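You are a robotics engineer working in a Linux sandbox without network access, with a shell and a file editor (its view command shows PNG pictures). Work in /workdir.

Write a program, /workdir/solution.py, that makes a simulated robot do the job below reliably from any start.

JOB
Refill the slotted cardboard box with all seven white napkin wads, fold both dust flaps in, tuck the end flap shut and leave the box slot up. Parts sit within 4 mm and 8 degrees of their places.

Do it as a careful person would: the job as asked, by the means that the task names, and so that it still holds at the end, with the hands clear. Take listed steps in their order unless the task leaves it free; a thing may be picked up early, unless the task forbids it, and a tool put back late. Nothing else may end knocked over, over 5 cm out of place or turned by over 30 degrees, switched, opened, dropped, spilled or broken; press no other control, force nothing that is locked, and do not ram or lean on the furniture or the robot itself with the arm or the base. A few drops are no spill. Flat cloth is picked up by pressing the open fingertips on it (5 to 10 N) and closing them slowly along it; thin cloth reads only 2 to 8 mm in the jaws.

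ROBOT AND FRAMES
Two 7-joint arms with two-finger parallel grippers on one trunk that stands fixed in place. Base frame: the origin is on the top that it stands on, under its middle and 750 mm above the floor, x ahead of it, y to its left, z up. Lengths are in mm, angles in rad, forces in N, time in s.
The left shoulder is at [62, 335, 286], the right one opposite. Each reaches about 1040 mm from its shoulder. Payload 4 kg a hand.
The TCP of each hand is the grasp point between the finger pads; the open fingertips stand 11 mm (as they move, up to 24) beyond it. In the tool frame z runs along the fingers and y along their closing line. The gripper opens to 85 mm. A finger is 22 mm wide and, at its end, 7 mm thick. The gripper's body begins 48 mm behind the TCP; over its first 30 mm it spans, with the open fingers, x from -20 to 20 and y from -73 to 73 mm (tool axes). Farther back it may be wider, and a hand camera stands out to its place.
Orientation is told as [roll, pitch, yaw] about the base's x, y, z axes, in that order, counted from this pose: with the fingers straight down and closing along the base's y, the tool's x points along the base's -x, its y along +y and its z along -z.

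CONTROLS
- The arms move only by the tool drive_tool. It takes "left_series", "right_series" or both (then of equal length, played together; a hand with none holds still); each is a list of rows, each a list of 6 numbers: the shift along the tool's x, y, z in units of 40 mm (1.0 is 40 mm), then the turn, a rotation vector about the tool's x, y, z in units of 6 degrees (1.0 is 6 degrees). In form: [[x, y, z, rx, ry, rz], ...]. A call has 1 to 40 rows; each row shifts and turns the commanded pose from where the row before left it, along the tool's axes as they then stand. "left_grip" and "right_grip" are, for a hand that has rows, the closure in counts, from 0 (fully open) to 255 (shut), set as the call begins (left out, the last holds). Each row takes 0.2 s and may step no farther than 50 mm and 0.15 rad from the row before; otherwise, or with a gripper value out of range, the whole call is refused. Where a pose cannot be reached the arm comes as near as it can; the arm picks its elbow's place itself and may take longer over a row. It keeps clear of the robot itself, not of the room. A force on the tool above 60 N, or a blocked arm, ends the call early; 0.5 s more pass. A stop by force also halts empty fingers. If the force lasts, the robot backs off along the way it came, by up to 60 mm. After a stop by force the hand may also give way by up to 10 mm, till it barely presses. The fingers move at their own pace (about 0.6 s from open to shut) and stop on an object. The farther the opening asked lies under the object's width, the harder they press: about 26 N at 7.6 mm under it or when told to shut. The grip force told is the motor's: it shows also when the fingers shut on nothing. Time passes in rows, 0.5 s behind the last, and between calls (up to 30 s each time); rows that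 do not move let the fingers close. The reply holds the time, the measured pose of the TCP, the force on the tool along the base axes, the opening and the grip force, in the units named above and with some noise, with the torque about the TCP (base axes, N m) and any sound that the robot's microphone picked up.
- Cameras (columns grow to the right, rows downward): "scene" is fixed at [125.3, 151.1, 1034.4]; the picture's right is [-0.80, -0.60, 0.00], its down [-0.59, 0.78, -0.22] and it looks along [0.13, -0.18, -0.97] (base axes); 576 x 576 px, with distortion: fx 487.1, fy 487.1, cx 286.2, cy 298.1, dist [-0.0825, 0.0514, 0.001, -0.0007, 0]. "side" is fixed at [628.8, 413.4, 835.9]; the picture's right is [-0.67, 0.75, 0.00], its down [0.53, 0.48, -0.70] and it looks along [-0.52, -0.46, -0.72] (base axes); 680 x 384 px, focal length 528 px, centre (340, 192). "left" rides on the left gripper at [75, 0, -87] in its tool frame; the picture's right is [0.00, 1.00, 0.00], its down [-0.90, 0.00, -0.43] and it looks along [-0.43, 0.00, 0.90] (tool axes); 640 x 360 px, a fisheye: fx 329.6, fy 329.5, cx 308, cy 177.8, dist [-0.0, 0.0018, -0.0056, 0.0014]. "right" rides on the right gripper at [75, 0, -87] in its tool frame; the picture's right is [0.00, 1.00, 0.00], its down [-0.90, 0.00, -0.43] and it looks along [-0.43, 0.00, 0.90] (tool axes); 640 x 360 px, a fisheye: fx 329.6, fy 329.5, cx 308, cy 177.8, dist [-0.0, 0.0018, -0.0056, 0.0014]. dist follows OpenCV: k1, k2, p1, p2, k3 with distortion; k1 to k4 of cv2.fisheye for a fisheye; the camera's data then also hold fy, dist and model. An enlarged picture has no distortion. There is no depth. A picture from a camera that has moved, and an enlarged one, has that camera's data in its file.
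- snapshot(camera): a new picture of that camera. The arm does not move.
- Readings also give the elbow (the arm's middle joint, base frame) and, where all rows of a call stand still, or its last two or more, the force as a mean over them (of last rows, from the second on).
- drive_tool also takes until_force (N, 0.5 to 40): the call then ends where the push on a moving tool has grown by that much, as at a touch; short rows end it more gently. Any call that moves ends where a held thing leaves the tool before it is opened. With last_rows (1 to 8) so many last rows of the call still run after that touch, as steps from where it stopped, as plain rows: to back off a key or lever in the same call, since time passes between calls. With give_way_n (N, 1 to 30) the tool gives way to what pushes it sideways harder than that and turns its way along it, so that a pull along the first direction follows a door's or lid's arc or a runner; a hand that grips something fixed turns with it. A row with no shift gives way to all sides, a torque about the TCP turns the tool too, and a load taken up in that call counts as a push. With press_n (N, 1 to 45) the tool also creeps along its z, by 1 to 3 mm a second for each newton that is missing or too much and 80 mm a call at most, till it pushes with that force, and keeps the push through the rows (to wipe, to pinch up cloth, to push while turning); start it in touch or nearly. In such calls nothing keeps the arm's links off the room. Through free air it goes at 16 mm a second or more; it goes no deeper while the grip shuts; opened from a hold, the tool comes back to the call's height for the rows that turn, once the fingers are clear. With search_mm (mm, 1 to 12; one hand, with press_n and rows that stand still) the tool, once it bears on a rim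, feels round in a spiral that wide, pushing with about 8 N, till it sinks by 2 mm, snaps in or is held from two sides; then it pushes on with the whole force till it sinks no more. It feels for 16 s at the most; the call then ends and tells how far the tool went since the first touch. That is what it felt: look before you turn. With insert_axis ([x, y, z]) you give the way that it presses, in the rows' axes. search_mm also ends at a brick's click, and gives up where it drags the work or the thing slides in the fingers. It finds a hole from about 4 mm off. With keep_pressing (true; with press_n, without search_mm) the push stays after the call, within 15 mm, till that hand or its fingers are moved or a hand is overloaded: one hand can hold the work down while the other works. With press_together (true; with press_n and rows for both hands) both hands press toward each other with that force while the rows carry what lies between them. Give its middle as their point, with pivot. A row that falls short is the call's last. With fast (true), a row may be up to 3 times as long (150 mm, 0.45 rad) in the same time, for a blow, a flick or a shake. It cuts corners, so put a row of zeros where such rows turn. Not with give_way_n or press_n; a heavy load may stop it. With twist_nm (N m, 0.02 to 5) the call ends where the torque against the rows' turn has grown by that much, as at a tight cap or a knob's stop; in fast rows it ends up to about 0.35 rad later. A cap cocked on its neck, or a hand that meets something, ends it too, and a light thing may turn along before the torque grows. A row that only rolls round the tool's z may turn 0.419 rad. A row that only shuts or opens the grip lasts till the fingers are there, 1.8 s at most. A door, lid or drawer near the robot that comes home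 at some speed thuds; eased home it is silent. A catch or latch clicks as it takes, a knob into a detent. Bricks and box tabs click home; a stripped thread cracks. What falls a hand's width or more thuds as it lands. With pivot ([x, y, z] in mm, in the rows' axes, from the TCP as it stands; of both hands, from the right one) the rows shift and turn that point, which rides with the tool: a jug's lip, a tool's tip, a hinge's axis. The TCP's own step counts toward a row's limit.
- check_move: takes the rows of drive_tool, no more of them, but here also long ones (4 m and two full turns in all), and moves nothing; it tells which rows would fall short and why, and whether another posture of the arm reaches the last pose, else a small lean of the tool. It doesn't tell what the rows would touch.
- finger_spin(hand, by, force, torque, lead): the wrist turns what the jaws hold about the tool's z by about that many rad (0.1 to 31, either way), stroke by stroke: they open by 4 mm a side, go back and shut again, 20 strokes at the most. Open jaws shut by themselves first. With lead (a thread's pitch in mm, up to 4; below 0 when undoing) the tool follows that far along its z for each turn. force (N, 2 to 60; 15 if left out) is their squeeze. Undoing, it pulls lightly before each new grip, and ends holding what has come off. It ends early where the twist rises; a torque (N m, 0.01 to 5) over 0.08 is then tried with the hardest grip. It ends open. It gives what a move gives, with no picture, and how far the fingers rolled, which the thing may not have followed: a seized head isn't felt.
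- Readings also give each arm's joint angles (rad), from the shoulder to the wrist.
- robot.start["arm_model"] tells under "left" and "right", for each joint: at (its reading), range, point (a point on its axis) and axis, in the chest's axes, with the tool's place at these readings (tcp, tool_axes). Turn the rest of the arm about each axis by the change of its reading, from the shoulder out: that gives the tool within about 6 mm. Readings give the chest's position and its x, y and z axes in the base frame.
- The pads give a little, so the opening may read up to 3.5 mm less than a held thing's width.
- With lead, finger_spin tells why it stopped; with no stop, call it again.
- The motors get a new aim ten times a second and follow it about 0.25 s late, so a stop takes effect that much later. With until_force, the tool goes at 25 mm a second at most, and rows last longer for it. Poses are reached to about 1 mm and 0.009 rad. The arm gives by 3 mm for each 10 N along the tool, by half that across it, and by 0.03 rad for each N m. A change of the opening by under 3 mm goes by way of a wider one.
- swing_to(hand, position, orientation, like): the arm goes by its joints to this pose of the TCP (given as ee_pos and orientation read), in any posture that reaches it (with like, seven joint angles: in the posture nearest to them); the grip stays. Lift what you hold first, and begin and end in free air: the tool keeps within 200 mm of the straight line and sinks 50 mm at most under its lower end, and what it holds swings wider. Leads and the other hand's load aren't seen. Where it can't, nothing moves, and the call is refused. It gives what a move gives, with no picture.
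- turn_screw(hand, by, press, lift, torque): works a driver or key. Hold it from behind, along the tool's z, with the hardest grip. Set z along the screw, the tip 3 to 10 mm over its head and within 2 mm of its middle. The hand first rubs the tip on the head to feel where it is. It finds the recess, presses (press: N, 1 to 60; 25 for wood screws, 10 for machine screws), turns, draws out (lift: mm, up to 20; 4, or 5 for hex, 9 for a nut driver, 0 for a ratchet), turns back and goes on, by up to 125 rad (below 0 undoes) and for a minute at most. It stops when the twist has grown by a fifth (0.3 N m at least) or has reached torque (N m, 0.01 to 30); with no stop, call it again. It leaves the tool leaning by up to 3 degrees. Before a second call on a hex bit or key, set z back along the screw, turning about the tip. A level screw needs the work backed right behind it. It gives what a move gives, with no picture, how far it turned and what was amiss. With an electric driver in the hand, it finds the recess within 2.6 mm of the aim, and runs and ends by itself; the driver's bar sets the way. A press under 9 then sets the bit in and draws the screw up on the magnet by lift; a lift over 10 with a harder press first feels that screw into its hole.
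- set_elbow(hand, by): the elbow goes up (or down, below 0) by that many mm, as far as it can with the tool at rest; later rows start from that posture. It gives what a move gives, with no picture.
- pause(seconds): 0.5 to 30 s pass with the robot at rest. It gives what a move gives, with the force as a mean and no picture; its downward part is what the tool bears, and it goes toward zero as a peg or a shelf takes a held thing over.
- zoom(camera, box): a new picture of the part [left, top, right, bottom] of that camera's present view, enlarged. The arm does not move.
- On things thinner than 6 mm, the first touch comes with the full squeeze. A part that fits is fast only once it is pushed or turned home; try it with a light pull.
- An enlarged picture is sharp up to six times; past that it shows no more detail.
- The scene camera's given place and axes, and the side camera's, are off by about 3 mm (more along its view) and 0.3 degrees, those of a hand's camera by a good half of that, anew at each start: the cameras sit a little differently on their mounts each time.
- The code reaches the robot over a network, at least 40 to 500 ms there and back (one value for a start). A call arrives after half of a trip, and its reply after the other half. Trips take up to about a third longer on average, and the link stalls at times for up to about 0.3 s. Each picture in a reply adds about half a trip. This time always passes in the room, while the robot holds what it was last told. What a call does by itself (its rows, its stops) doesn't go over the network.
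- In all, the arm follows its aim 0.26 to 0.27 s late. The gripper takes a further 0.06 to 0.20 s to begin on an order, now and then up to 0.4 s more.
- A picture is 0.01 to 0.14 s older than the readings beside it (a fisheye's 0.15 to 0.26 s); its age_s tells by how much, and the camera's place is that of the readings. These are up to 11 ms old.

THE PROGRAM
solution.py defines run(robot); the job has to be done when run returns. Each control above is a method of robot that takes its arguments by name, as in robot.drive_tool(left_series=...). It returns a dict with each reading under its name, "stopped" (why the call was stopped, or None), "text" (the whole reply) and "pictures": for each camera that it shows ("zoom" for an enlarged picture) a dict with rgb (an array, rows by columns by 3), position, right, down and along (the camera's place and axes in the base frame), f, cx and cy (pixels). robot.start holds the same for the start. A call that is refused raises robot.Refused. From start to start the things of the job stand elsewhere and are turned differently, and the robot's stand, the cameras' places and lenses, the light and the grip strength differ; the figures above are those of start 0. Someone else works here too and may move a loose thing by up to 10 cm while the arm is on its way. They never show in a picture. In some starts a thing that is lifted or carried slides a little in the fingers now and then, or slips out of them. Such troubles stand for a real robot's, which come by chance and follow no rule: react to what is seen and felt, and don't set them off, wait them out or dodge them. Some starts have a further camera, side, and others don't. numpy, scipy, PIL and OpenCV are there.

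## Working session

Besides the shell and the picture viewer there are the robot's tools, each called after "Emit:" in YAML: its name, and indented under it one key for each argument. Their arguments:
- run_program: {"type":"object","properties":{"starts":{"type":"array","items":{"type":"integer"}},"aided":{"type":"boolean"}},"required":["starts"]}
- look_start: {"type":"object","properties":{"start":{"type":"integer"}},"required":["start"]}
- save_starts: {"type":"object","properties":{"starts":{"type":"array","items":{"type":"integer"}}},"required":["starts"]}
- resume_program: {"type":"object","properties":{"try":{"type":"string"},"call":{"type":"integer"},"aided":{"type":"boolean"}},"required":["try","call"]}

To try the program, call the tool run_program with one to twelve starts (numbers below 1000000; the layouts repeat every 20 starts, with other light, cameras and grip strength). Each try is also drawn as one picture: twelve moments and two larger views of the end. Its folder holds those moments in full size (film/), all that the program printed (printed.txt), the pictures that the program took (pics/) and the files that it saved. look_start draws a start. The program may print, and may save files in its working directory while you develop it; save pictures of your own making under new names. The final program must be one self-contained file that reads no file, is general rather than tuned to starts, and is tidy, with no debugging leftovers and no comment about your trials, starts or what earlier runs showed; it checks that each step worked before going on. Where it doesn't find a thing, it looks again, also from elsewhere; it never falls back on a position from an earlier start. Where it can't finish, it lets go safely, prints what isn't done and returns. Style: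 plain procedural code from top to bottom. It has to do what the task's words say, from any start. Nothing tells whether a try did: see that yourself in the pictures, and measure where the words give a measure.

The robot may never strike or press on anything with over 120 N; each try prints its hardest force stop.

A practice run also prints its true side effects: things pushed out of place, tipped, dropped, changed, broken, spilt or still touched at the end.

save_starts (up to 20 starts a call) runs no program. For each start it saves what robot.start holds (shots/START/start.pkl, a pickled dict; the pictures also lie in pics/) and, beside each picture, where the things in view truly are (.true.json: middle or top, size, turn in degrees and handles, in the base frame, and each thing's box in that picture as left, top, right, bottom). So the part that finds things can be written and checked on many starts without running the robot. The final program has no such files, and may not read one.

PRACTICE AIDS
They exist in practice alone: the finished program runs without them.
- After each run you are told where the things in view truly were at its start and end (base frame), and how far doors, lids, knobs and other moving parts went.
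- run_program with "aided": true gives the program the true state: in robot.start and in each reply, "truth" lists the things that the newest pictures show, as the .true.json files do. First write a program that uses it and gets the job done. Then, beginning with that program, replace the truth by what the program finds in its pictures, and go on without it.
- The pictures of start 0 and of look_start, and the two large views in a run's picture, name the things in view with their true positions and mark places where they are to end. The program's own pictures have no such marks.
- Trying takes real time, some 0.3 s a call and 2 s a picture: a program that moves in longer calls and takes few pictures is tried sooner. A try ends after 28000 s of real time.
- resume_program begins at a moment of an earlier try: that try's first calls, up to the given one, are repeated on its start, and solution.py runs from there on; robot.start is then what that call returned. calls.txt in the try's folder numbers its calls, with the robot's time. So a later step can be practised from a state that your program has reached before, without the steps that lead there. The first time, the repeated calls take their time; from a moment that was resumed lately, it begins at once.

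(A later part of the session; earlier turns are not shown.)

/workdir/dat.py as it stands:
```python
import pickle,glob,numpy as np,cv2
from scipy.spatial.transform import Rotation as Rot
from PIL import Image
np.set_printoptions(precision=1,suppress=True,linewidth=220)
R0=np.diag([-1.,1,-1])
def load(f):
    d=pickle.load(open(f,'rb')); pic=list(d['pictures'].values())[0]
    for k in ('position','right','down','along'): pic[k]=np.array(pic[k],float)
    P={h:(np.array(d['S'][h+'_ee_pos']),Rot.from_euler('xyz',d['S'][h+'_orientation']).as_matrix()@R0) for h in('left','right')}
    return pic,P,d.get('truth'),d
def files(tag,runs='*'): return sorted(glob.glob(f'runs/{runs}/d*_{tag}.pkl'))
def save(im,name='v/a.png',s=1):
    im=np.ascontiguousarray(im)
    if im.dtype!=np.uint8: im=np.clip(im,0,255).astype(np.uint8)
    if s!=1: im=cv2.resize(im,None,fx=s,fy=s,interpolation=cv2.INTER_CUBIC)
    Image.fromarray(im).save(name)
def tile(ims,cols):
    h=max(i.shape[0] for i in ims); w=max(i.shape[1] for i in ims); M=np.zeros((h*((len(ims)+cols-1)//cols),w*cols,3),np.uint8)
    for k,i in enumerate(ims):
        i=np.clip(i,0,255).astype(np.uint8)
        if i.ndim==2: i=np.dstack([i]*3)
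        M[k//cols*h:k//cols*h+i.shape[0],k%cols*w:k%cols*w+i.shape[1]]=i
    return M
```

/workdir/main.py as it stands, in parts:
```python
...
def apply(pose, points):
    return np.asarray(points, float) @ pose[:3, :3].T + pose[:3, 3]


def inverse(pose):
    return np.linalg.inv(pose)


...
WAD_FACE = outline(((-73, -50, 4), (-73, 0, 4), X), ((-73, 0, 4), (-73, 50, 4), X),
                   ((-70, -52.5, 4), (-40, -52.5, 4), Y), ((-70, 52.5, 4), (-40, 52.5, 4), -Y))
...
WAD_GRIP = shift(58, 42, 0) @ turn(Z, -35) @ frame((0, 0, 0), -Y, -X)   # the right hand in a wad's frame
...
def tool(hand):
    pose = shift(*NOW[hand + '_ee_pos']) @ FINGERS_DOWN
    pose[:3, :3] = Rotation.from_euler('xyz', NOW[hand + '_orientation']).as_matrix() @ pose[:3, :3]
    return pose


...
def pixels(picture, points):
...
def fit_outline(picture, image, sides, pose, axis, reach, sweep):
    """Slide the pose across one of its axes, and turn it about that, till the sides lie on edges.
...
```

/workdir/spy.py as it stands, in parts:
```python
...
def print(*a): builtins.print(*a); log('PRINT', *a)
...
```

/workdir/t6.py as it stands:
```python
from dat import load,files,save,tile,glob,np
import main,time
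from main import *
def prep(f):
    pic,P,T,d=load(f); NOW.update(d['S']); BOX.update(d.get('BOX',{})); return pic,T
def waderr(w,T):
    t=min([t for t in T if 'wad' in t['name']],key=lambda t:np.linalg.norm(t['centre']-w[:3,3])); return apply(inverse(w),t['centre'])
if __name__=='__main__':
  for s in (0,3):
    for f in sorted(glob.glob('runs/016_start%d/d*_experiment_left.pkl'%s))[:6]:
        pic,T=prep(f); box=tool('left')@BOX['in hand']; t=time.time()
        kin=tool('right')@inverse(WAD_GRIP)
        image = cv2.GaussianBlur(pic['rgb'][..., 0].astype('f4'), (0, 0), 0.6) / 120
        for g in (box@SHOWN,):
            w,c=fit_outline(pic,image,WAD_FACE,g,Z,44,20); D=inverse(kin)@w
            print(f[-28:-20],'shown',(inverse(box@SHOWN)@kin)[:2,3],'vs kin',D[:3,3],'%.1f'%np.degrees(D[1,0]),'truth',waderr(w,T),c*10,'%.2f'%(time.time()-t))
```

Emit:
run_program:
  starts: [1,2,3,4,5,6]
  aided: true

```text
start 1: the program ran to its end; ended at 62 s after 55 calls; force stops 0; side effects: none; picture: runs/017_start1/film.png
truly, at the start (base frame, mm): slotted cardboard box middle [180.0, 80.0, 41.0], turned 88.0 degrees; white napkin wad middle [402.0, -305.0, 61.0], turned 77.0 degrees; white napkin wad middle [361.0, -296.0, 61.0], turned 77.0 degrees; white napkin wad middle [320.0, -286.0, 61.0], turned 77.0 degrees; white napkin wad middle [279.0, -277.0, 61.0], turned 77.0 degrees; white napkin wad middle [238.0, -267.0, 61.0], turned 77.0 degrees; white napkin wad middle [197.0, -257.0, 61.0], turned 77.0 degrees; white napkin wad middle [156.0, -248.0, 61.0], turned 77.0 degrees; front dust flap middle [243.0, -28.0, 39.0], turned to 111.0 degrees (shut 0.0, open 120.0); wooden peg rack middle [279.0, -277.0, 28.0], turned 77.0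 degrees; tuck tab middle [174.0, -79.0, 46.0], turned to 45.0 degrees (shut 0.0, open 80.0)
truly, at the end (base frame, mm): slotted cardboard box middle [180.0, 80.0, 41.0], turned 88.0 degrees; white napkin wad middle [402.0, -305.0, 61.0], turned 77.0 degrees; white napkin wad middle [361.0, -296.0, 61.0], turned 77.0 degrees; white napkin wad middle [320.0, -286.0, 61.0], turned 77.0 degrees; white napkin wad middle [279.0, -277.0, 61.0], turned 77.0 degrees; white napkin wad middle [238.0, -267.0, 61.0], turned 77.0 degrees; white napkin wad middle [197.0, -257.0, 61.0], turned 77.0 degrees; white napkin wad middle [156.0, -248.0, 61.0], turned 77.0 degrees; wooden peg rack middle [279.0, -277.0, 28.0], turned 77.0 degrees
truly, parts that move: front dust flap turns from 0 (shut) to 120 (open) degrees: 111 at the start, 111 to 111 on the way, 111 at the end; tuck tab turns from 0 (shut) to 80 (open) degrees: 45 at the start, 45 to 45 on the way, 45 at the end; rear dust flap turns from 0 (shut) to 120 (open) degrees: 111.1 at the start, 111.1 to 111.1 on the way, 111.1 at the end; box end flap turns from 0 (shut) to 90 (open) degrees: 61.4 at the start, 61.4 to 61.4 on the way, 61.4 at the end

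start 2: the program ran to its end; ended at 352 s after 162 calls; force stops 0; side effects: none; picture: runs/017_start2/film.png
truly, at the start (base frame, mm): slotted cardboard box middle [180.0, 80.0, 41.0], turned 88.0 degrees; white napkin wad middle [394.0, -223.0, 61.0], turned 86.0 degrees; white napkin wad middle [352.0, -220.0, 61.0], turned 86.0 degrees; white napkin wad middle [310.0, -217.0, 61.0], turned 86.0 degrees; white napkin wad middle [268.0, -214.0, 61.0], turned 86.0 degrees; white napkin wad middle [226.0, -211.0, 61.0], turned 86.0 degrees; white napkin wad middle [185.0, -208.0, 61.0], turned 86.0 degrees; white napkin wad middle [143.0, -205.0, 61.0], turned 86.0 degrees; front dust flap middle [243.0, -28.0, 39.0], turned to 111.0 degrees (shut 0.0, open 120.0); tuck tab middle [174.0, -78.0, 46.0], turned to 45.0 degrees (shut 0.0, open 80.0)
truly, at the end (base frame, mm): slotted cardboard box middle [180.0, 82.0, 41.0], turned 88.0 degrees; white napkin wad middle [185.0, 95.0, 6.0], turned -92.0 degrees; white napkin wad middle [172.0, 95.0, 15.0], turned -92.0 degrees; white napkin wad middle [179.0, 95.0, 23.0], turned -92.0 degrees; white napkin wad middle [185.0, 95.0, 31.0], turned -92.0 degrees; white napkin wad middle [188.0, 95.0, 40.0], turned -92.0 degrees; white napkin wad middle [187.0, 95.0, 48.0], turned -92.0 degrees; white napkin wad middle [173.0, 95.0, 57.0], turned -92.0 degrees; tuck tab middle [177.0, 0.0, 79.0], turned to 3.1 degrees (shut 0.0, open 80.0); box end flap middle [177.0, -8.0, 42.0], turned to -0.0 degrees (shut 0.0, open 90.0); front dust flap middle [220.0, -8.0, 39.0], turned to 1.5 degrees (shut 0.0, open 120.0); rear dust flap middle [133.0, -4.0, 39.0], turned to 1.5 degrees (shut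 0.0, open 120.0); artificial rose bunch middle [-157.0, 195.0, 129.0], turned 90.0 degrees; wooden peg rack middle [270.0, -214.0, 28.0], turned 87.0 degrees; flower pot middle [-178.0, 172.0, 40.0], turned 102.0 degrees
truly, parts that move: front dust flap turns from 0 (shut) to 120 (open) degrees: 111 at the start, 1.1 to 111 on the way, 1.5 at the end; tuck tab turns from 0 (shut) to 80 (open) degrees: 45 at the start, -7.8 to 45 on the way, 3.1 at the end; rear dust flap turns from 0 (shut) to 120 (open) degrees: 111.1 at the start, 1.5 to 111.1 on the way, 1.5 at the end; box end flap turns from 0 (shut) to 90 (open) degrees: 61.4 at the start, -0 to 75 on the way, -0 at the end

start 3: the program ran to its end; ended at 348 s after 168 calls; force stops 0; side effects: none; picture: runs/017_start3/film.png
truly, at the start (base frame, mm): slotted cardboard box middle [230.0, 80.0, 41.0], turned 88.0 degrees; white napkin wad middle [455.0, -184.0, 61.0], turned 87.0 degrees; white napkin wad middle [413.0, -181.0, 61.0], turned 87.0 degrees; white napkin wad middle [371.0, -179.0, 61.0], turned 87.0 degrees; white napkin wad middle [329.0, -177.0, 61.0], turned 87.0 degrees; white napkin wad middle [287.0, -175.0, 61.0], turned 87.0 degrees; white napkin wad middle [245.0, -173.0, 61.0], turned 87.0 degrees; white napkin wad middle [204.0, -170.0, 61.0], turned 87.0 degrees; front dust flap middle [293.0, -28.0, 39.0], turned to 111.0 degrees (shut 0.0, open 120.0); wooden peg rack middle [329.0, -177.0, 28.0], turned 87.0 degrees; tuck tab middle [224.0, -79.0, 46.0], turned to 45.0 degrees (shut 0.0, open 80.0); box end flap middle [225.0, -44.0, 20.0], turned to 61.4 degrees (shut 0.0, open 90.0); rear dust flap middle [159.0, -23.0, 39.0], turned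 to 111.1 degrees (shut 0.0, open 120.0)
truly, at the end (base frame, mm): slotted cardboard box middle [230.0, 80.0, 41.0], turned 88.0 degrees; white napkin wad middle [231.0, 93.0, 6.0], turned -92.0 degrees; white napkin wad middle [229.0, 93.0, 15.0], turned -92.0 degrees; white napkin wad middle [239.0, 92.0, 23.0], turned -92.0 degrees; white napkin wad middle [235.0, 93.0, 31.0], turned -92.0 degrees; white napkin wad middle [235.0, 93.0, 40.0], turned -92.0 degrees; white napkin wad middle [237.0, 92.0, 48.0], turned -92.0 degrees; white napkin wad middle [237.0, 92.0, 57.0], turned -92.0 degrees; tuck tab middle [228.0, -2.0, 79.0], turned to 3.1 degrees (shut 0.0, open 80.0); front dust flap middle [271.0, -10.0, 39.0], turned to 1.5 degrees (shut 0.0, open 120.0); box end flap middle [227.0, -11.0, 42.0], turned to -0.0 degrees (shut 0.0, open 90.0); rear dust flap middle [184.0, -7.0, 39.0], turned to 1.5 degrees (shut 0.0, open 120.0); artificial rose bunch middle [-106.0, 195.0, 129.0], turned 90.0 degrees; wooden peg rack middle [339.0, -177.0, 28.0], turned 89.0 degrees; flower pot middle [-128.0, 172.0, 40.0], turned 102.0 degrees
truly, parts that move: front dust flap turns from 0 (shut) to 120 (open) degrees: 111 at the start, 0.2 to 111 on the way, 1.5 at the end; tuck tab turns from 0 (shut) to 80 (open) degrees: 45 at the start, -32 to 45 on the way, 3.1 at the end; box end flap turns from 0 (shut) to 90 (open) degrees: 61.4 at the start, -0 to 75.1 on the way, -0 at the end; rear dust flap turns from 0 (shut) to 120 (open) degrees: 111.1 at the start, 1.3 to 111.1 on the way, 1.5 at the end

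start 4: the program ran to its end; ended at 167 s after 91 calls; force stops 0; side effects: napkin box is still touched; wad is still touched; picture: runs/017_start4/film.png
truly, at the start (base frame, mm): slotted cardboard box middle [180.0, 80.0, 41.0], turned 88.0 degrees; white napkin wad middle [399.0, -204.0, 61.0], turned 89.0 degrees; white napkin wad middle [357.0, -203.0, 61.0], turned 89.0 degrees; white napkin wad middle [315.0, -203.0, 61.0], turned 89.0 degrees; white napkin wad middle [273.0, -202.0, 61.0], turned 89.0 degrees; white napkin wad middle [231.0, -201.0, 61.0], turned 89.0 degrees; white napkin wad middle [189.0, -201.0, 61.0], turned 89.0 degrees; white napkin wad middle [147.0, -200.0, 61.0], turned 89.0 degrees; front dust flap middle [243.0, -28.0, 39.0], turned to 111.0 degrees (shut 0.0, open 120.0); wooden peg rack middle [273.0, -202.0, 28.0], turned 89.0 degrees; tuck tab middle [174.0, -78.0, 46.0], turned to 45.0 degrees (shut 0.0, open 80.0)
truly, at the end (base frame, mm): slotted cardboard box middle [281.0, 229.0, 104.0], turned 53.0 degrees; white napkin wad middle [274.0, 211.0, 72.0], turned -127.0 degrees; white napkin wad middle [280.0, 214.0, 77.0], turned -127.0 degrees; white napkin wad middle [280.0, 223.0, 83.0], turned -127.0 degrees; white napkin wad middle [266.0, 213.0, 216.0], turned -121.0 degrees; white napkin wad middle [230.0, -202.0, 61.0], turned 90.0 degrees; white napkin wad middle [187.0, -202.0, 61.0], turned 90.0 degrees; white napkin wad middle [145.0, -202.0, 61.0], turned 90.0 degrees; tuck tab middle [220.0, 148.0, 229.0], turned to 44.9 degrees (shut 0.0, open 80.0); front dust flap middle [293.0, 134.0, 185.0], turned to 108.1 degrees (shut 0.0, open 120.0); box end flap middle [222.0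, 151.0, 186.0], turned to 64.3 degrees (shut 0.0, open 90.0); rear dust flap middle [186.0, 214.0, 185.0], turned to 108.1 degrees (shut 0.0, open 120.0); wooden peg rack middle [271.0, -202.0, 28.0], turned 90.0 degrees
truly, parts that move: front dust flap turns from 0 (shut) to 120 (open) degrees: 111 at the start, 108.1 to 111 on the way, 108.1 at the end; tuck tab turns from 0 (shut) to 80 (open) degrees: 45 at the start, 44.9 to 45 on the way, 44.9 at the end; rear dust flap turns from 0 (shut) to 120 (open) degrees: 111.1 at the start, 108.1 to 111.1 on the way, 108.1 at the end; box end flap turns from 0 (shut) to 90 (open) degrees: 61.4 at the start, 61.4 to 64.3 on the way, 64.3 at the end

start 5: the program ran to its end; ended at 91 s after 51 calls; force stops 0; side effects: napkin box is still touched; wad is still touched; picture: runs/017_start5/film.png
truly, at the start (base frame, mm): slotted cardboard box middle [180.0, 80.0, 41.0], turned 88.0 degrees; white napkin wad middle [416.0, -255.0, 61.0], turned 89.0 degrees; white napkin wad middle [374.0, -255.0, 61.0], turned 89.0 degrees; white napkin wad middle [332.0, -255.0, 61.0], turned 89.0 degrees; white napkin wad middle [290.0, -254.0, 61.0], turned 89.0 degrees; white napkin wad middle [248.0, -254.0, 61.0], turned 89.0 degrees; white napkin wad middle [206.0, -253.0, 61.0], turned 89.0 degrees; white napkin wad middle [164.0, -253.0, 61.0], turned 89.0 degrees; front dust flap middle [243.0, -28.0, 39.0], turned to 111.0 degrees (shut 0.0, open 120.0); tuck tab middle [174.0, -79.0, 46.0], turned to 45.0 degrees (shut 0.0, open 80.0)
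truly, at the end (base frame, mm): slotted cardboard box middle [283.0, 227.0, 105.0], turned 53.0 degrees; white napkin wad middle [265.0, 217.0, 72.0], turned -127.0 degrees; white napkin wad middle [269.0, 211.0, 216.0], turned -127.0 degrees; white napkin wad middle [336.0, -254.0, 61.0], turned 90.0 degrees; white napkin wad middle [294.0, -254.0, 61.0], turned 90.0 degrees; white napkin wad middle [252.0, -254.0, 61.0], turned 90.0 degrees; white napkin wad middle [210.0, -254.0, 61.0], turned 90.0 degrees; white napkin wad middle [168.0, -254.0, 61.0], turned 90.0 degrees; tuck tab middle [223.0, 145.0, 229.0], turned to 44.9 degrees (shut 0.0, open 80.0); front dust flap middle [295.0, 131.0, 184.0], turned to 109.2 degrees (shut 0.0, open 120.0); box end flap middle [225.0, 148.0, 186.0], turned to 63.2 degrees (shut 0.0, open 90.0); rear dust flap middle [188.0, 211.0, 184.0], turned to 109.2 degrees (shut 0.0, open 120.0)
truly, parts that move: front dust flap turns from 0 (shut) to 120 (open) degrees: 111 at the start, 109.2 to 111 on the way, 109.2 at the end; tuck tab turns from 0 (shut) to 80 (open) degrees: 45 at the start, 44.9 to 45 on the way, 44.9 at the end; rear dust flap turns from 0 (shut) to 120 (open) degrees: 111.1 at the start, 109.2 to 111.1 on the way, 109.2 at the end; box end flap turns from 0 (shut) to 90 (open) degrees: 61.4 at the start, 61.4 to 63.2 on the way, 63.2 at the end

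start 6: the program ran to its end; ended at 278 s after 141 calls; force stops 0; side effects: napkin box is still touched; picture: runs/017_start6/film.png
truly, at the start (base frame, mm): slotted cardboard box middle [230.0, 30.0, 41.0], turned 88.0 degrees; white napkin wad middle [437.0, -290.0, 61.0], turned 85.0 degrees; white napkin wad middle [395.0, -287.0, 61.0], turned 85.0 degrees; white napkin wad middle [353.0, -283.0, 61.0], turned 85.0 degrees; white napkin wad middle [311.0, -280.0, 61.0], turned 85.0 degrees; white napkin wad middle [269.0, -276.0, 61.0], turned 85.0 degrees; white napkin wad middle [227.0, -272.0, 61.0], turned 85.0 degrees; white napkin wad middle [185.0, -269.0, 61.0], turned 85.0 degrees; wooden peg rack middle [311.0, -280.0, 28.0], turned 85.0 degrees; front dust flap middle [294.0, -78.0, 39.0], turned to 111.0 degrees (shut 0.0, open 120.0); tuck tab middle [224.0, -128.0, 46.0], turned to 45.0 degrees (shut 0.0, open 80.0); box end flap middle [226.0, -94.0, 20.0], turned to 61.4 degrees (shut 0.0, open 90.0)
truly, at the end (base frame, mm): slotted cardboard box middle [285.0, 226.0, 103.0], turned 53.0 degrees; white napkin wad middle [267.0, 216.0, 71.0], turned -127.0 degrees; white napkin wad middle [272.0, 220.0, 76.0], turned -127.0 degrees; white napkin wad middle [287.0, 217.0, 82.0], turned -127.0 degrees; white napkin wad middle [286.0, 226.0, 87.0], turned -127.0 degrees; white napkin wad middle [293.0, 229.0, 93.0], turned -127.0 degrees; white napkin wad middle [300.0, 232.0, 98.0], turned -127.0 degrees; white napkin wad middle [291.0, 247.0, 103.0], turned -127.0 degrees; rear dust flap middle [191.0, 211.0, 184.0], turned to 106.6 degrees (shut 0.0, open 120.0); front dust flap middle [296.0, 131.0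, 184.0], turned to 106.6 degrees (shut 0.0, open 120.0); box end flap middle [226.0, 148.0, 185.0], turned to 65.6 degrees (shut 0.0, open 90.0); tuck tab middle [222.0, 144.0, 228.0], turned to 44.9 degrees (shut 0.0, open 80.0); wooden peg rack middle [323.0, -281.0, 28.0], turned 86.0 degrees; marker pen middle [82.0, 603.0, 9.0], turned 70.0 degrees
truly, parts that move: front dust flap turns from 0 (shut) to 120 (open) degrees: 111 at the start, 106.6 to 111 on the way, 106.6 at the end; tuck tab turns from 0 (shut) to 80 (open) degrees: 45 at the start, 44.9 to 45 on the way, 44.9 at the end; box end flap turns from 0 (shut) to 90 (open) degrees: 61.4 at the start, 61.4 to 65.6 on the way, 65.6 at the end; rear dust flap turns from 0 (shut) to 120 (open) degrees: 111.1 at the start, 106.6 to 111.1 on the way, 106.6 at the end
```

```bash
cd /workdir; for s in 1 2 3 4 5 6; do echo "== $s"; cut -c1-230 runs/017_start$s/log.txt | awk 'NR<=8 || !/measure_box/' | tail -42; done
```

```text
== 1
  6 #5 measure_box c [-1.5  0.2 -0. ] hinge [-1.5  0.7 -0. ] [5.7 7.  3.  5.5 5.7 4.7]
  8 #7 measure_box None [ 7.5  3.5 -1.7  2.5  8.   7.8]
 15 #13 measure_box c [-1.5  0.3  0. ] hinge [-1.5  0.4  0. ] [7.1 5.9 4.3 4.9 4.9 3.7]
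 17 #15 measure_box None [ 6.2  4.9 -2.8  3.8  8.6  7.6]
 24 #21 measure_box c [-1.8 -0.1 -0. ] hinge [-1.7 -0.3 -0. ] [7.1 6.5 3.7 5.3 5.9 3.5]
 26 #23 measure_box None [ 7.3  4.7 -2.5  2.9  8.6  7.7]
 33 #29 measure_box c [-1.5  0.3  0. ] hinge [-1.5  0.4  0. ] [7.  6.4 4.6 5.6 5.5 3.6]
 35 #31 measure_box None [ 7.2  4.7 -1.6  3.5  8.7  7.6]
 57 ne 660, in run
    try: (globals().get('experiment') or _run)(_Spy(robot))
         ~~~~~~~~~~~~~~~~~~~~~~~~~~~~~~~~~~~~~^^^^^^^^^^^^^
  File "solution.py", line 583, in run
    raise_box(robot)
    ~~~~~~~~~^^^^^^^
  File "solution.py", line 420, in raise_box
    grip_box(robot)
    ~~~~~~~~^^^^^^^
  File "solution.py", line 386, in grip_box
    box = find_box(robot)
  File "solution.py", line 380, in find_box
    raise Trouble('the box was not found')
<run_path>.Trouble: the box was not found

 57 [([402.0, -305.0, 61.0], 77.0, 90), ([361.0, -296.0, 61.0], 77.0, 90), ([320.0, -286.0, 61.0], 77.0, 90), ([279.0, -277.0, 61.0], 77.0, 90), ([238.0, -267.0, 61.0], 77.0, 90), ([197.0, -257.0, 61.0], 77.0, 90), ([156.0, -248.0
 57 END 
== 2
  5 #5 measure_box c [1.9 1.7 0. ] hinge [1.9 2.5 0. ] [7.6 7.  8.  6.4 8.6 7. ]
  7 #7 measure_box c [2.6 1.9 0. ] hinge [2.7 2.8 0. ] [7.3 6.4 4.5 6.4 7.  5.9]
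 40 #20 track_box moved [-0.1  0.2 -0.4] [ 0.1 -0.1 -0.2] c [0.7 1.4 0.6] hinge [0.5 2.  0. ] gap 47.9 40.3 bo 62 fr 110 re 110 tu 45
 48 #24 measure_held_wad off [-1.3 -4.7] -2.0 err [1.9 4.8 0.6] yaw 2.7 [7.4 3.2 7.  0. ]
 83 #41 measure_held_wad off [-0.5 -2.5] -2.0 err [1.5 4.9 0.2] yaw 3.3 [8.  3.6 8.5 0.1]
118 #58 measure_held_wad off [-1.8 -2.3] -0.7 err [2.6 3.9 0.2] yaw 0.7 [8.4 0.6 6.4 0. ]
154 #75 measure_held_wad off [ 2.  -5.2] -1.5 err [ 1.4  4.7 -0.2] yaw 2.6 [7.9 5.8 6.9 0. ]
190 #92 measure_held_wad off [ 0.5 -4.6] -1.2 err [1.3 4.7 0.7] yaw 1.8 [9.2 6.1 7.2 0.1]
227 #109 measure_held_wad off [-7.1 -2.8] -2.5 err [2.1 2.  0.5] yaw 0.7 [8.9 0.3 9.  0.1]
264 #126 measure_held_wad off [-0.5 -4.5] -2.0 err [1.4 3.5 0.6] yaw 2.9 [8.2 6.  9.7 0. ]
278 #132 track_box moved [-0.2 -0.1 -0.4] [-0.1  0.1  0. ] c [0.5 2.1 0.5] hinge [1.1 3.2 0.6] gap 47.9 40.7 bo 66 fr 106 re 106 tu 45
287 #136 fold_dust_flaps r [282. 165. 211.] F [ 0.2 -0.7 -0.3] gap 0.0   heard: thud
316 #147 fold_dust_flaps None bo 44 fr 16 re 16 tu 45
316 #148 track_box moved [ 0.2 -0.   0.3] [ 0.1 -0.2 -0.1] c [0.4 2.  0.6] hinge [0.4 2.6 1. ] gap 47.9 40.2 bo 44 fr 16 re 16 tu 45
322 #151 tuck_end_flap r [252. 189. 214.] F [1.9 3.2 3.5] gap 21.9   
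332 #153 tuck_end_flap r [259. 196. 212.] F [-1.  -2.2  5.2] gap 20.3   heard: thud
340 #156 tuck_end_flap None bo -0 fr 2 re 2 tu 3
345 #158 track_box moved [-0.   0.6 -1.2] [0.4 0.4 0.1] c [0.5 1.4 0.9] hinge [0.8 1.6 1.2] gap 47.8 38.3 bo -0 fr 2 re 2 tu 3
352 END bo -0 fr 2 re 2 tu 3
== 3
  4 #5 measure_box c [ 0.5 -0.  -0. ] hinge [ 0.5  0.5 -0. ] [4.3 4.8 4.8 4.6 8.3 6. ]
  6 #7 measure_box c [ 0.2 -0.5 -0. ] hinge [ 0.3 -0.  -0. ] [4.4 5.2 4.2 3.4 6.  5. ]
 39 #20 track_box moved [0.  0.7 0.1] [ 0.2 -0.   0.1] c [ 0.5 -1.2  0.8] hinge [ 0.9 -1.4  0.2] gap 47.9 34.3 bo 62 fr 110 re 110 tu 45
 83 #41 measure_held_wad off [ 2.2 -0.8] -2.2 err [-2.9  2.1  0.6] yaw 3.2 [7.3 3.  8.7 0.1]
117 #58 measure_held_wad off [ 4.  -0.4] -1.5 err [-2.3  0.9 -0.3] yaw 1.9 [7.5 3.7 8.2 0.1]
135 #66 measure_wad [ 333. -178.] err [ 0.5  0.  -1.2] yaw -0.2 [5.  8.6 4.1 4.  7.2 4.1]
188 #94 measure_held_wad off [ 4.  -2.6] -0.5 err [-2.4  1.7  0.2] yaw 0.3 [8.5 6.9 3.2 0.1]
223 #111 measure_held_wad off [-4.6  2.3] -3.5 err [-2.4  0.1 -0.2] yaw 0.7 [8.6 0.2 8.7 0.1]
260 #130 measure_held_wad off [-7.5  6.6] -5.2 err [-1.6 -1.   0.4] yaw -0.1 [9.  0.2 8.7 0. ]
276 #138 track_box moved [-0.1  0.  -0.1] [-0.  0.  0.] c [ 0.2 -1.1  0.5] hinge [ 0.3 -1.4  1.1] gap 47.9 34.6 bo 66 fr 107 re 107 tu 45
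284 #142 fold_dust_flaps r [284. 163. 210.] F [-0.3 -0.4  0.2] gap 0.0   heard: thud
305 #150 fold_dust_flaps r [255. 189. 202.] F [-0.3 -0.5  0.4] gap 80.2   heard: thud
313 #153 fold_dust_flaps None bo 45 fr 17 re 17 tu 45
313 #154 track_box moved [ 0.  -0.   0.1] [ 0.  -0.1  0. ] c [ 0.1 -0.8  0.9] hinge [ 0.6 -1.6  1.1] gap 47.9 33.8 bo 45 fr 17 re 17 tu 45
328 #159 tuck_end_flap r [260. 196. 212.] F [0.3 0.2 3.5] gap 20.0   heard: thud
336 #162 tuck_end_flap None bo -0 fr 2 re 2 tu 3
341 #164 track_box moved [ 0.2 -0.1 -0.3] [-0.3  0.1  0.1] c [ 0. -1. -0.] hinge [ 0.2 -1.   0.1] gap 47.9 34.0 bo -0 fr 2 re 2 tu 3
348 END bo -0 fr 2 re 2 tu 3
== 4
  5 #5 measure_box c [ 3.5 -1.   0. ] hinge [ 3.5 -0.1  0. ] [5.  5.8 6.4 5.2 7.5 5.9]
  7 #7 measure_box c [ 3.2 -1.8  0. ] hinge [ 3.3 -1.7  0. ] [6.5 5.2 7.6 3.8 7.6 5.9]
 40 #20 track_box moved [-0.1  0.5 -0.6] [-0.1  0.   0.1] c [-0.  -2.4  1.3] hinge [ 0.6 -2.3  1.5] gap 47.9 37.3 bo 62 fr 110 re 110 tu 45
 83 #41 measure_held_wad off [-8.4  5. ] -4.5 err [ 2.3 -1.8 -0.1] yaw -0.3 [8.6 0.1 8.5 0. ]
 85 #43 measure_held_wad None [8.4 7.2 0.  0.1]
 87 #45 measure_held_wad None [8.9 7.5 0.  0. ]
123 #64 measure_held_wad off [0.2 0.3] -2.0 err [ 1.1 -0.3  0.9] yaw 2.8 [7.1 3.4 7.1 0. ]
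159 #81 measure_held_wad None [8.9 7.2 0.  0.5]
161 #83 measure_held_wad None [8.3 7.1 0.  0.8]
162 #85 measure_held_wad None [8.8 7.4 0.  0.5]
164 #87 measure_held_wad None [8.1 6.7 0.  0.8]
164 recent call last):
  File "solution.py", line 660, in run
    try: (globals().get('experiment') or _run)(_Spy(robot))
         ~~~~~~~~~~~~~~~~~~~~~~~~~~~~~~~~~~~~~^^^^^^^^^^^^^
  File "solution.py", line 586, in run
    put_wad_in(robot)
    ~~~~~~~~~~^^^^^^^
  File "solution.py", line 512, in put_wad_in
    grip = check_grip(robot, box, grip)
  File "solution.py", line 502, in check_grip
    raise Trouble('the wad in the hand was not seen')
<run_path>.Trouble: the wad in the hand was not seen

164 [([274.0, 211.0, 72.0], -127.0, 51), ([280.0, 214.0, 77.0], -127.0, 51), ([280.0, 223.0, 83.0], -127.0, 51), ([266.0, 213.0, 216.0], -121.0, 50), ([230.0, -202.0, 61.0], 90.0, 90), ([187.0, -202.0, 61.0], 90.0, 90), ([145.0, -
164 END bo 64 fr 108 re 108 tu 45
== 5
  5 #5 measure_box c [2.3 2.3 0. ] hinge [2.4 3.6 0. ] [7.  7.1 7.8 5.3 7.6 5.8]
  7 #7 measure_box c [2.3 2.5 0. ] hinge [2.4 3.8 0. ] [6.8 6.2 7.9 5.3 7.2 5.5]
 40 #20 track_box moved [ 0.6 -0.1  0.1] [-0.1 -0.1  0. ] c [-0.6  0.9  0.5] hinge [ 0.   2.1 -0. ] gap 48.2 30.7 bo 62 fr 110 re 110 tu 45
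 49 #24 measure_held_wad off [-2.8 -2.4] -1.0 err [1.1 2.7 0. ] yaw 1.1 [4.  1.8 4.2 0. ]
 83 #41 measure_held_wad None [3.8 1.5 2.  0. ]
 85 #43 measure_held_wad None [3.7 1.7 1.7 0. ]
 86 #45 measure_held_wad None [3.7 1.8 1.8 0. ]
 88 #47 measure_held_wad None [4.1 1.8 0.  0. ]
 88 recent call last):
  File "solution.py", line 660, in run
    try: (globals().get('experiment') or _run)(_Spy(robot))
         ~~~~~~~~~~~~~~~~~~~~~~~~~~~~~~~~~~~~~^^^^^^^^^^^^^
  File "solution.py", line 586, in run
    put_wad_in(robot)
    ~~~~~~~~~~^^^^^^^
  File "solution.py", line 512, in put_wad_in
    grip = check_grip(robot, box, grip)
  File "solution.py", line 502, in check_grip
    raise Trouble('the wad in the hand was not seen')
<run_path>.Trouble: the wad in the hand was not seen

 88 [([265.0, 217.0, 72.0], -127.0, 50), ([269.0, 211.0, 216.0], -127.0, 50), ([336.0, -254.0, 61.0], 90.0, 90), ([294.0, -254.0, 61.0], 90.0, 90), ([252.0, -254.0, 61.0], 90.0, 90), ([210.0, -254.0, 61.0], 90.0, 90), ([168.0, -25
 88 END bo 63 fr 109 re 109 tu 45
== 6
  5 #5 measure_box c [2.4 3.3 0. ] hinge [2.4 4.2 0. ] [7.  6.  8.9 5.5 8.2 6.2]
  6 #7 measure_box c [2.1 2.8 0. ] hinge [2.2 3.7 0. ] [6.7 5.5 7.7 5.2 7.6 6.5]
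 38 #20 track_box moved [ 0.7 -0.1  0.2] [-0.  -0.3 -0.3] c [-0.4  2.   0.9] hinge [-0.1  2.7  0.5] gap 48.0 28.9 bo 62 fr 110 re 110 tu 45
 46 #24 measure_held_wad off [-2.  -2.4] -1.0 err [ 0.6  3.9 -0.1] yaw 0.9 [8.8 2.6 7.6 0. ]
 80 #41 measure_held_wad None [8.5 3.9 3.  0. ]
 82 #43 measure_held_wad None [8.6 3.7 0.  0. ]
 84 #45 measure_held_wad off [-0.  -4.9] -1.5 err [0.  5.9 0. ] yaw 2.2 [8.1 3.7 3.4 0.1]
153 #79 measure_held_wad off [-1.5 -2. ] 0.2 err [0.4 2.6 0. ] yaw -0.0 [8.4 3.9 8.3 0. ]
224 #113 measure_held_wad off [-0.8 -6.7] -1.5 err [-0.1  6.1  0.7] yaw 2.6 [8.3 4.1 3.5 0. ]
259 #130 measure_held_wad off [-1.5 -6.6] -1.2 err [-0.1  5.5  0.3] yaw 2.8 [8.8 3.7 9.6 0. ]
274 #136 track_box moved [ 0.  0. -0.] [ 0.  -0.1 -0. ] c [-0.9  2.1  0.5] hinge [-0.1  1.9  0.3] gap 48.0 28.7 bo 66 fr 107 re 107 tu 45
274 #137 fold_dust_flaps r [ 327. -204.  304.] F [ 0.7 -0.4 -0.1] gap 0.1 [ 3.1 -0.8  1.5  1.8 -2.4 -2.   0. ]  right hand out of reach, approached as far as the arm can: row 2 (row 2: joint 1, 6 at its end (1 is at the sh
275 ~~~~~~~~~~~^^^^^^^^^^^^^
  File "solution.py", line 587, in run
    fold_dust_flaps(robot)
    ~~~~~~~~~~~~~~~^^^^^^^
  File "solution.py", line 640, in g
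    r = f(*a, **k); s = tell(r, *a)
  File "solution.py", line 539, in fold_dust_flaps
    must_move(robot, 'right', [tips(120, 60, 150)], gap=0)
    ~~~~~~~~~^^^^^^^^^^^^^^^^^^^^^^^^^^^^^^^^^^^^^^^^^^^^^
  File "solution.py", line 136, in must_move
    raise Trouble(f'the {hand} arm was held up')
<run_path>.Trouble: the right arm was held up

275 [([267.0, 216.0, 71.0], -127.0, 51), ([272.0, 220.0, 76.0], -127.0, 51), ([287.0, 217.0, 82.0], -127.0, 51), ([286.0, 226.0, 87.0], -127.0, 51), ([293.0, 229.0, 93.0], -127.0, 51), ([300.0, 232.0, 98.0], -127.0, 51), ([291.0, 
275 END bo 66 fr 107 re 107 tu 45
```

```bash
cd /workdir && ls -l --time-style=full-iso runs/017_start*/film.png | awk '{print $7,$9}'; python3 -c "
from t6 import *
ims=[]
for s,n in [(2,24),(2,109),(4,43),(4,81),(5,41),(5,47),(6,41),(6,113)]:
    f=glob.glob('runs/017_start%d/d%03d_*.pkl'%(s,n))[0]
    pic,T=prep(f); kin=tool('right')@inverse(WAD_GRIP)
    image = cv2.GaussianBlur(pic['rgb'][..., 0].astype('f4'), (0, 0), 0.6) / 120
    w,c=fit_outline(pic,image,WAD_FACE,kin,Z,44,20); print(s,n,waderr(kin,T),waderr(w,T),c)
    im=cv2.resize((255*(pic['rgb']/255)**.8).astype('u1')[50:,:150],None,fx=2.5,fy=2.5)
    for P,col in ((kin,(255,0,0)),(w,(0,200,0))):
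      for q in pixels(pic,apply(P,WAD_FACE[...,:3].reshape(-1,3))): cv2.circle(im,tuple(((q+.5-[0,50])*2.5).astype(int)),2,col,-1)
    ims.append(im)
pic,T=prep(glob.glob('runs/017_start1/d007_*.pkl')[0])
ims.append(cv2.resize(pic['rgb'][50:,:300],None,fx=1.25,fy=1.25))
save(tile(ims,5))
"
```

```text
00:00:00.000000000 runs/017_start1/film.png
00:00:00.000000000 runs/017_start2/film.png
00:00:00.000000000 runs/017_start3/film.png
00:00:00.000000000 runs/017_start4/film.png
00:00:00.000000000 runs/017_start5/film.png
00:00:00.000000000 runs/017_start6/film.png
2 24 [0.8 0.  0.6] [1.9 4.8 0.6] [0.7 0.3 0.7 0. ]
2 109 [-4.8 -0.9  0.5] [2.1 2.  0.5] [0.9 0.  0.9 0. ]
4 43 [-6.7  2.7  0.7] [ 1.5 -2.2  0.7] [0.8 0.7 0.  0. ]
4 81 [ 1.7 -5.9  0.6] [ 0.5 -1.4  0.6] [0.9 0.7 0.  0. ]
5 41 [ 1.  -0.6  0.5] [0.7 3.  0.5] [0.4 0.2 0.2 0. ]
5 47 [ 0.5 -0.5  0.7] [0.2 4.6 0.7] [0.4 0.2 0.  0. ]
6 41 [0.6 0.  0.2] [0.7 5.9 0.2] [0.9 0.4 0.3 0. ]
6 113 [-0.7 -0.6  0.7] [-0.1  6.1  0.7] [0.8 0.4 0.4 0. ]
```

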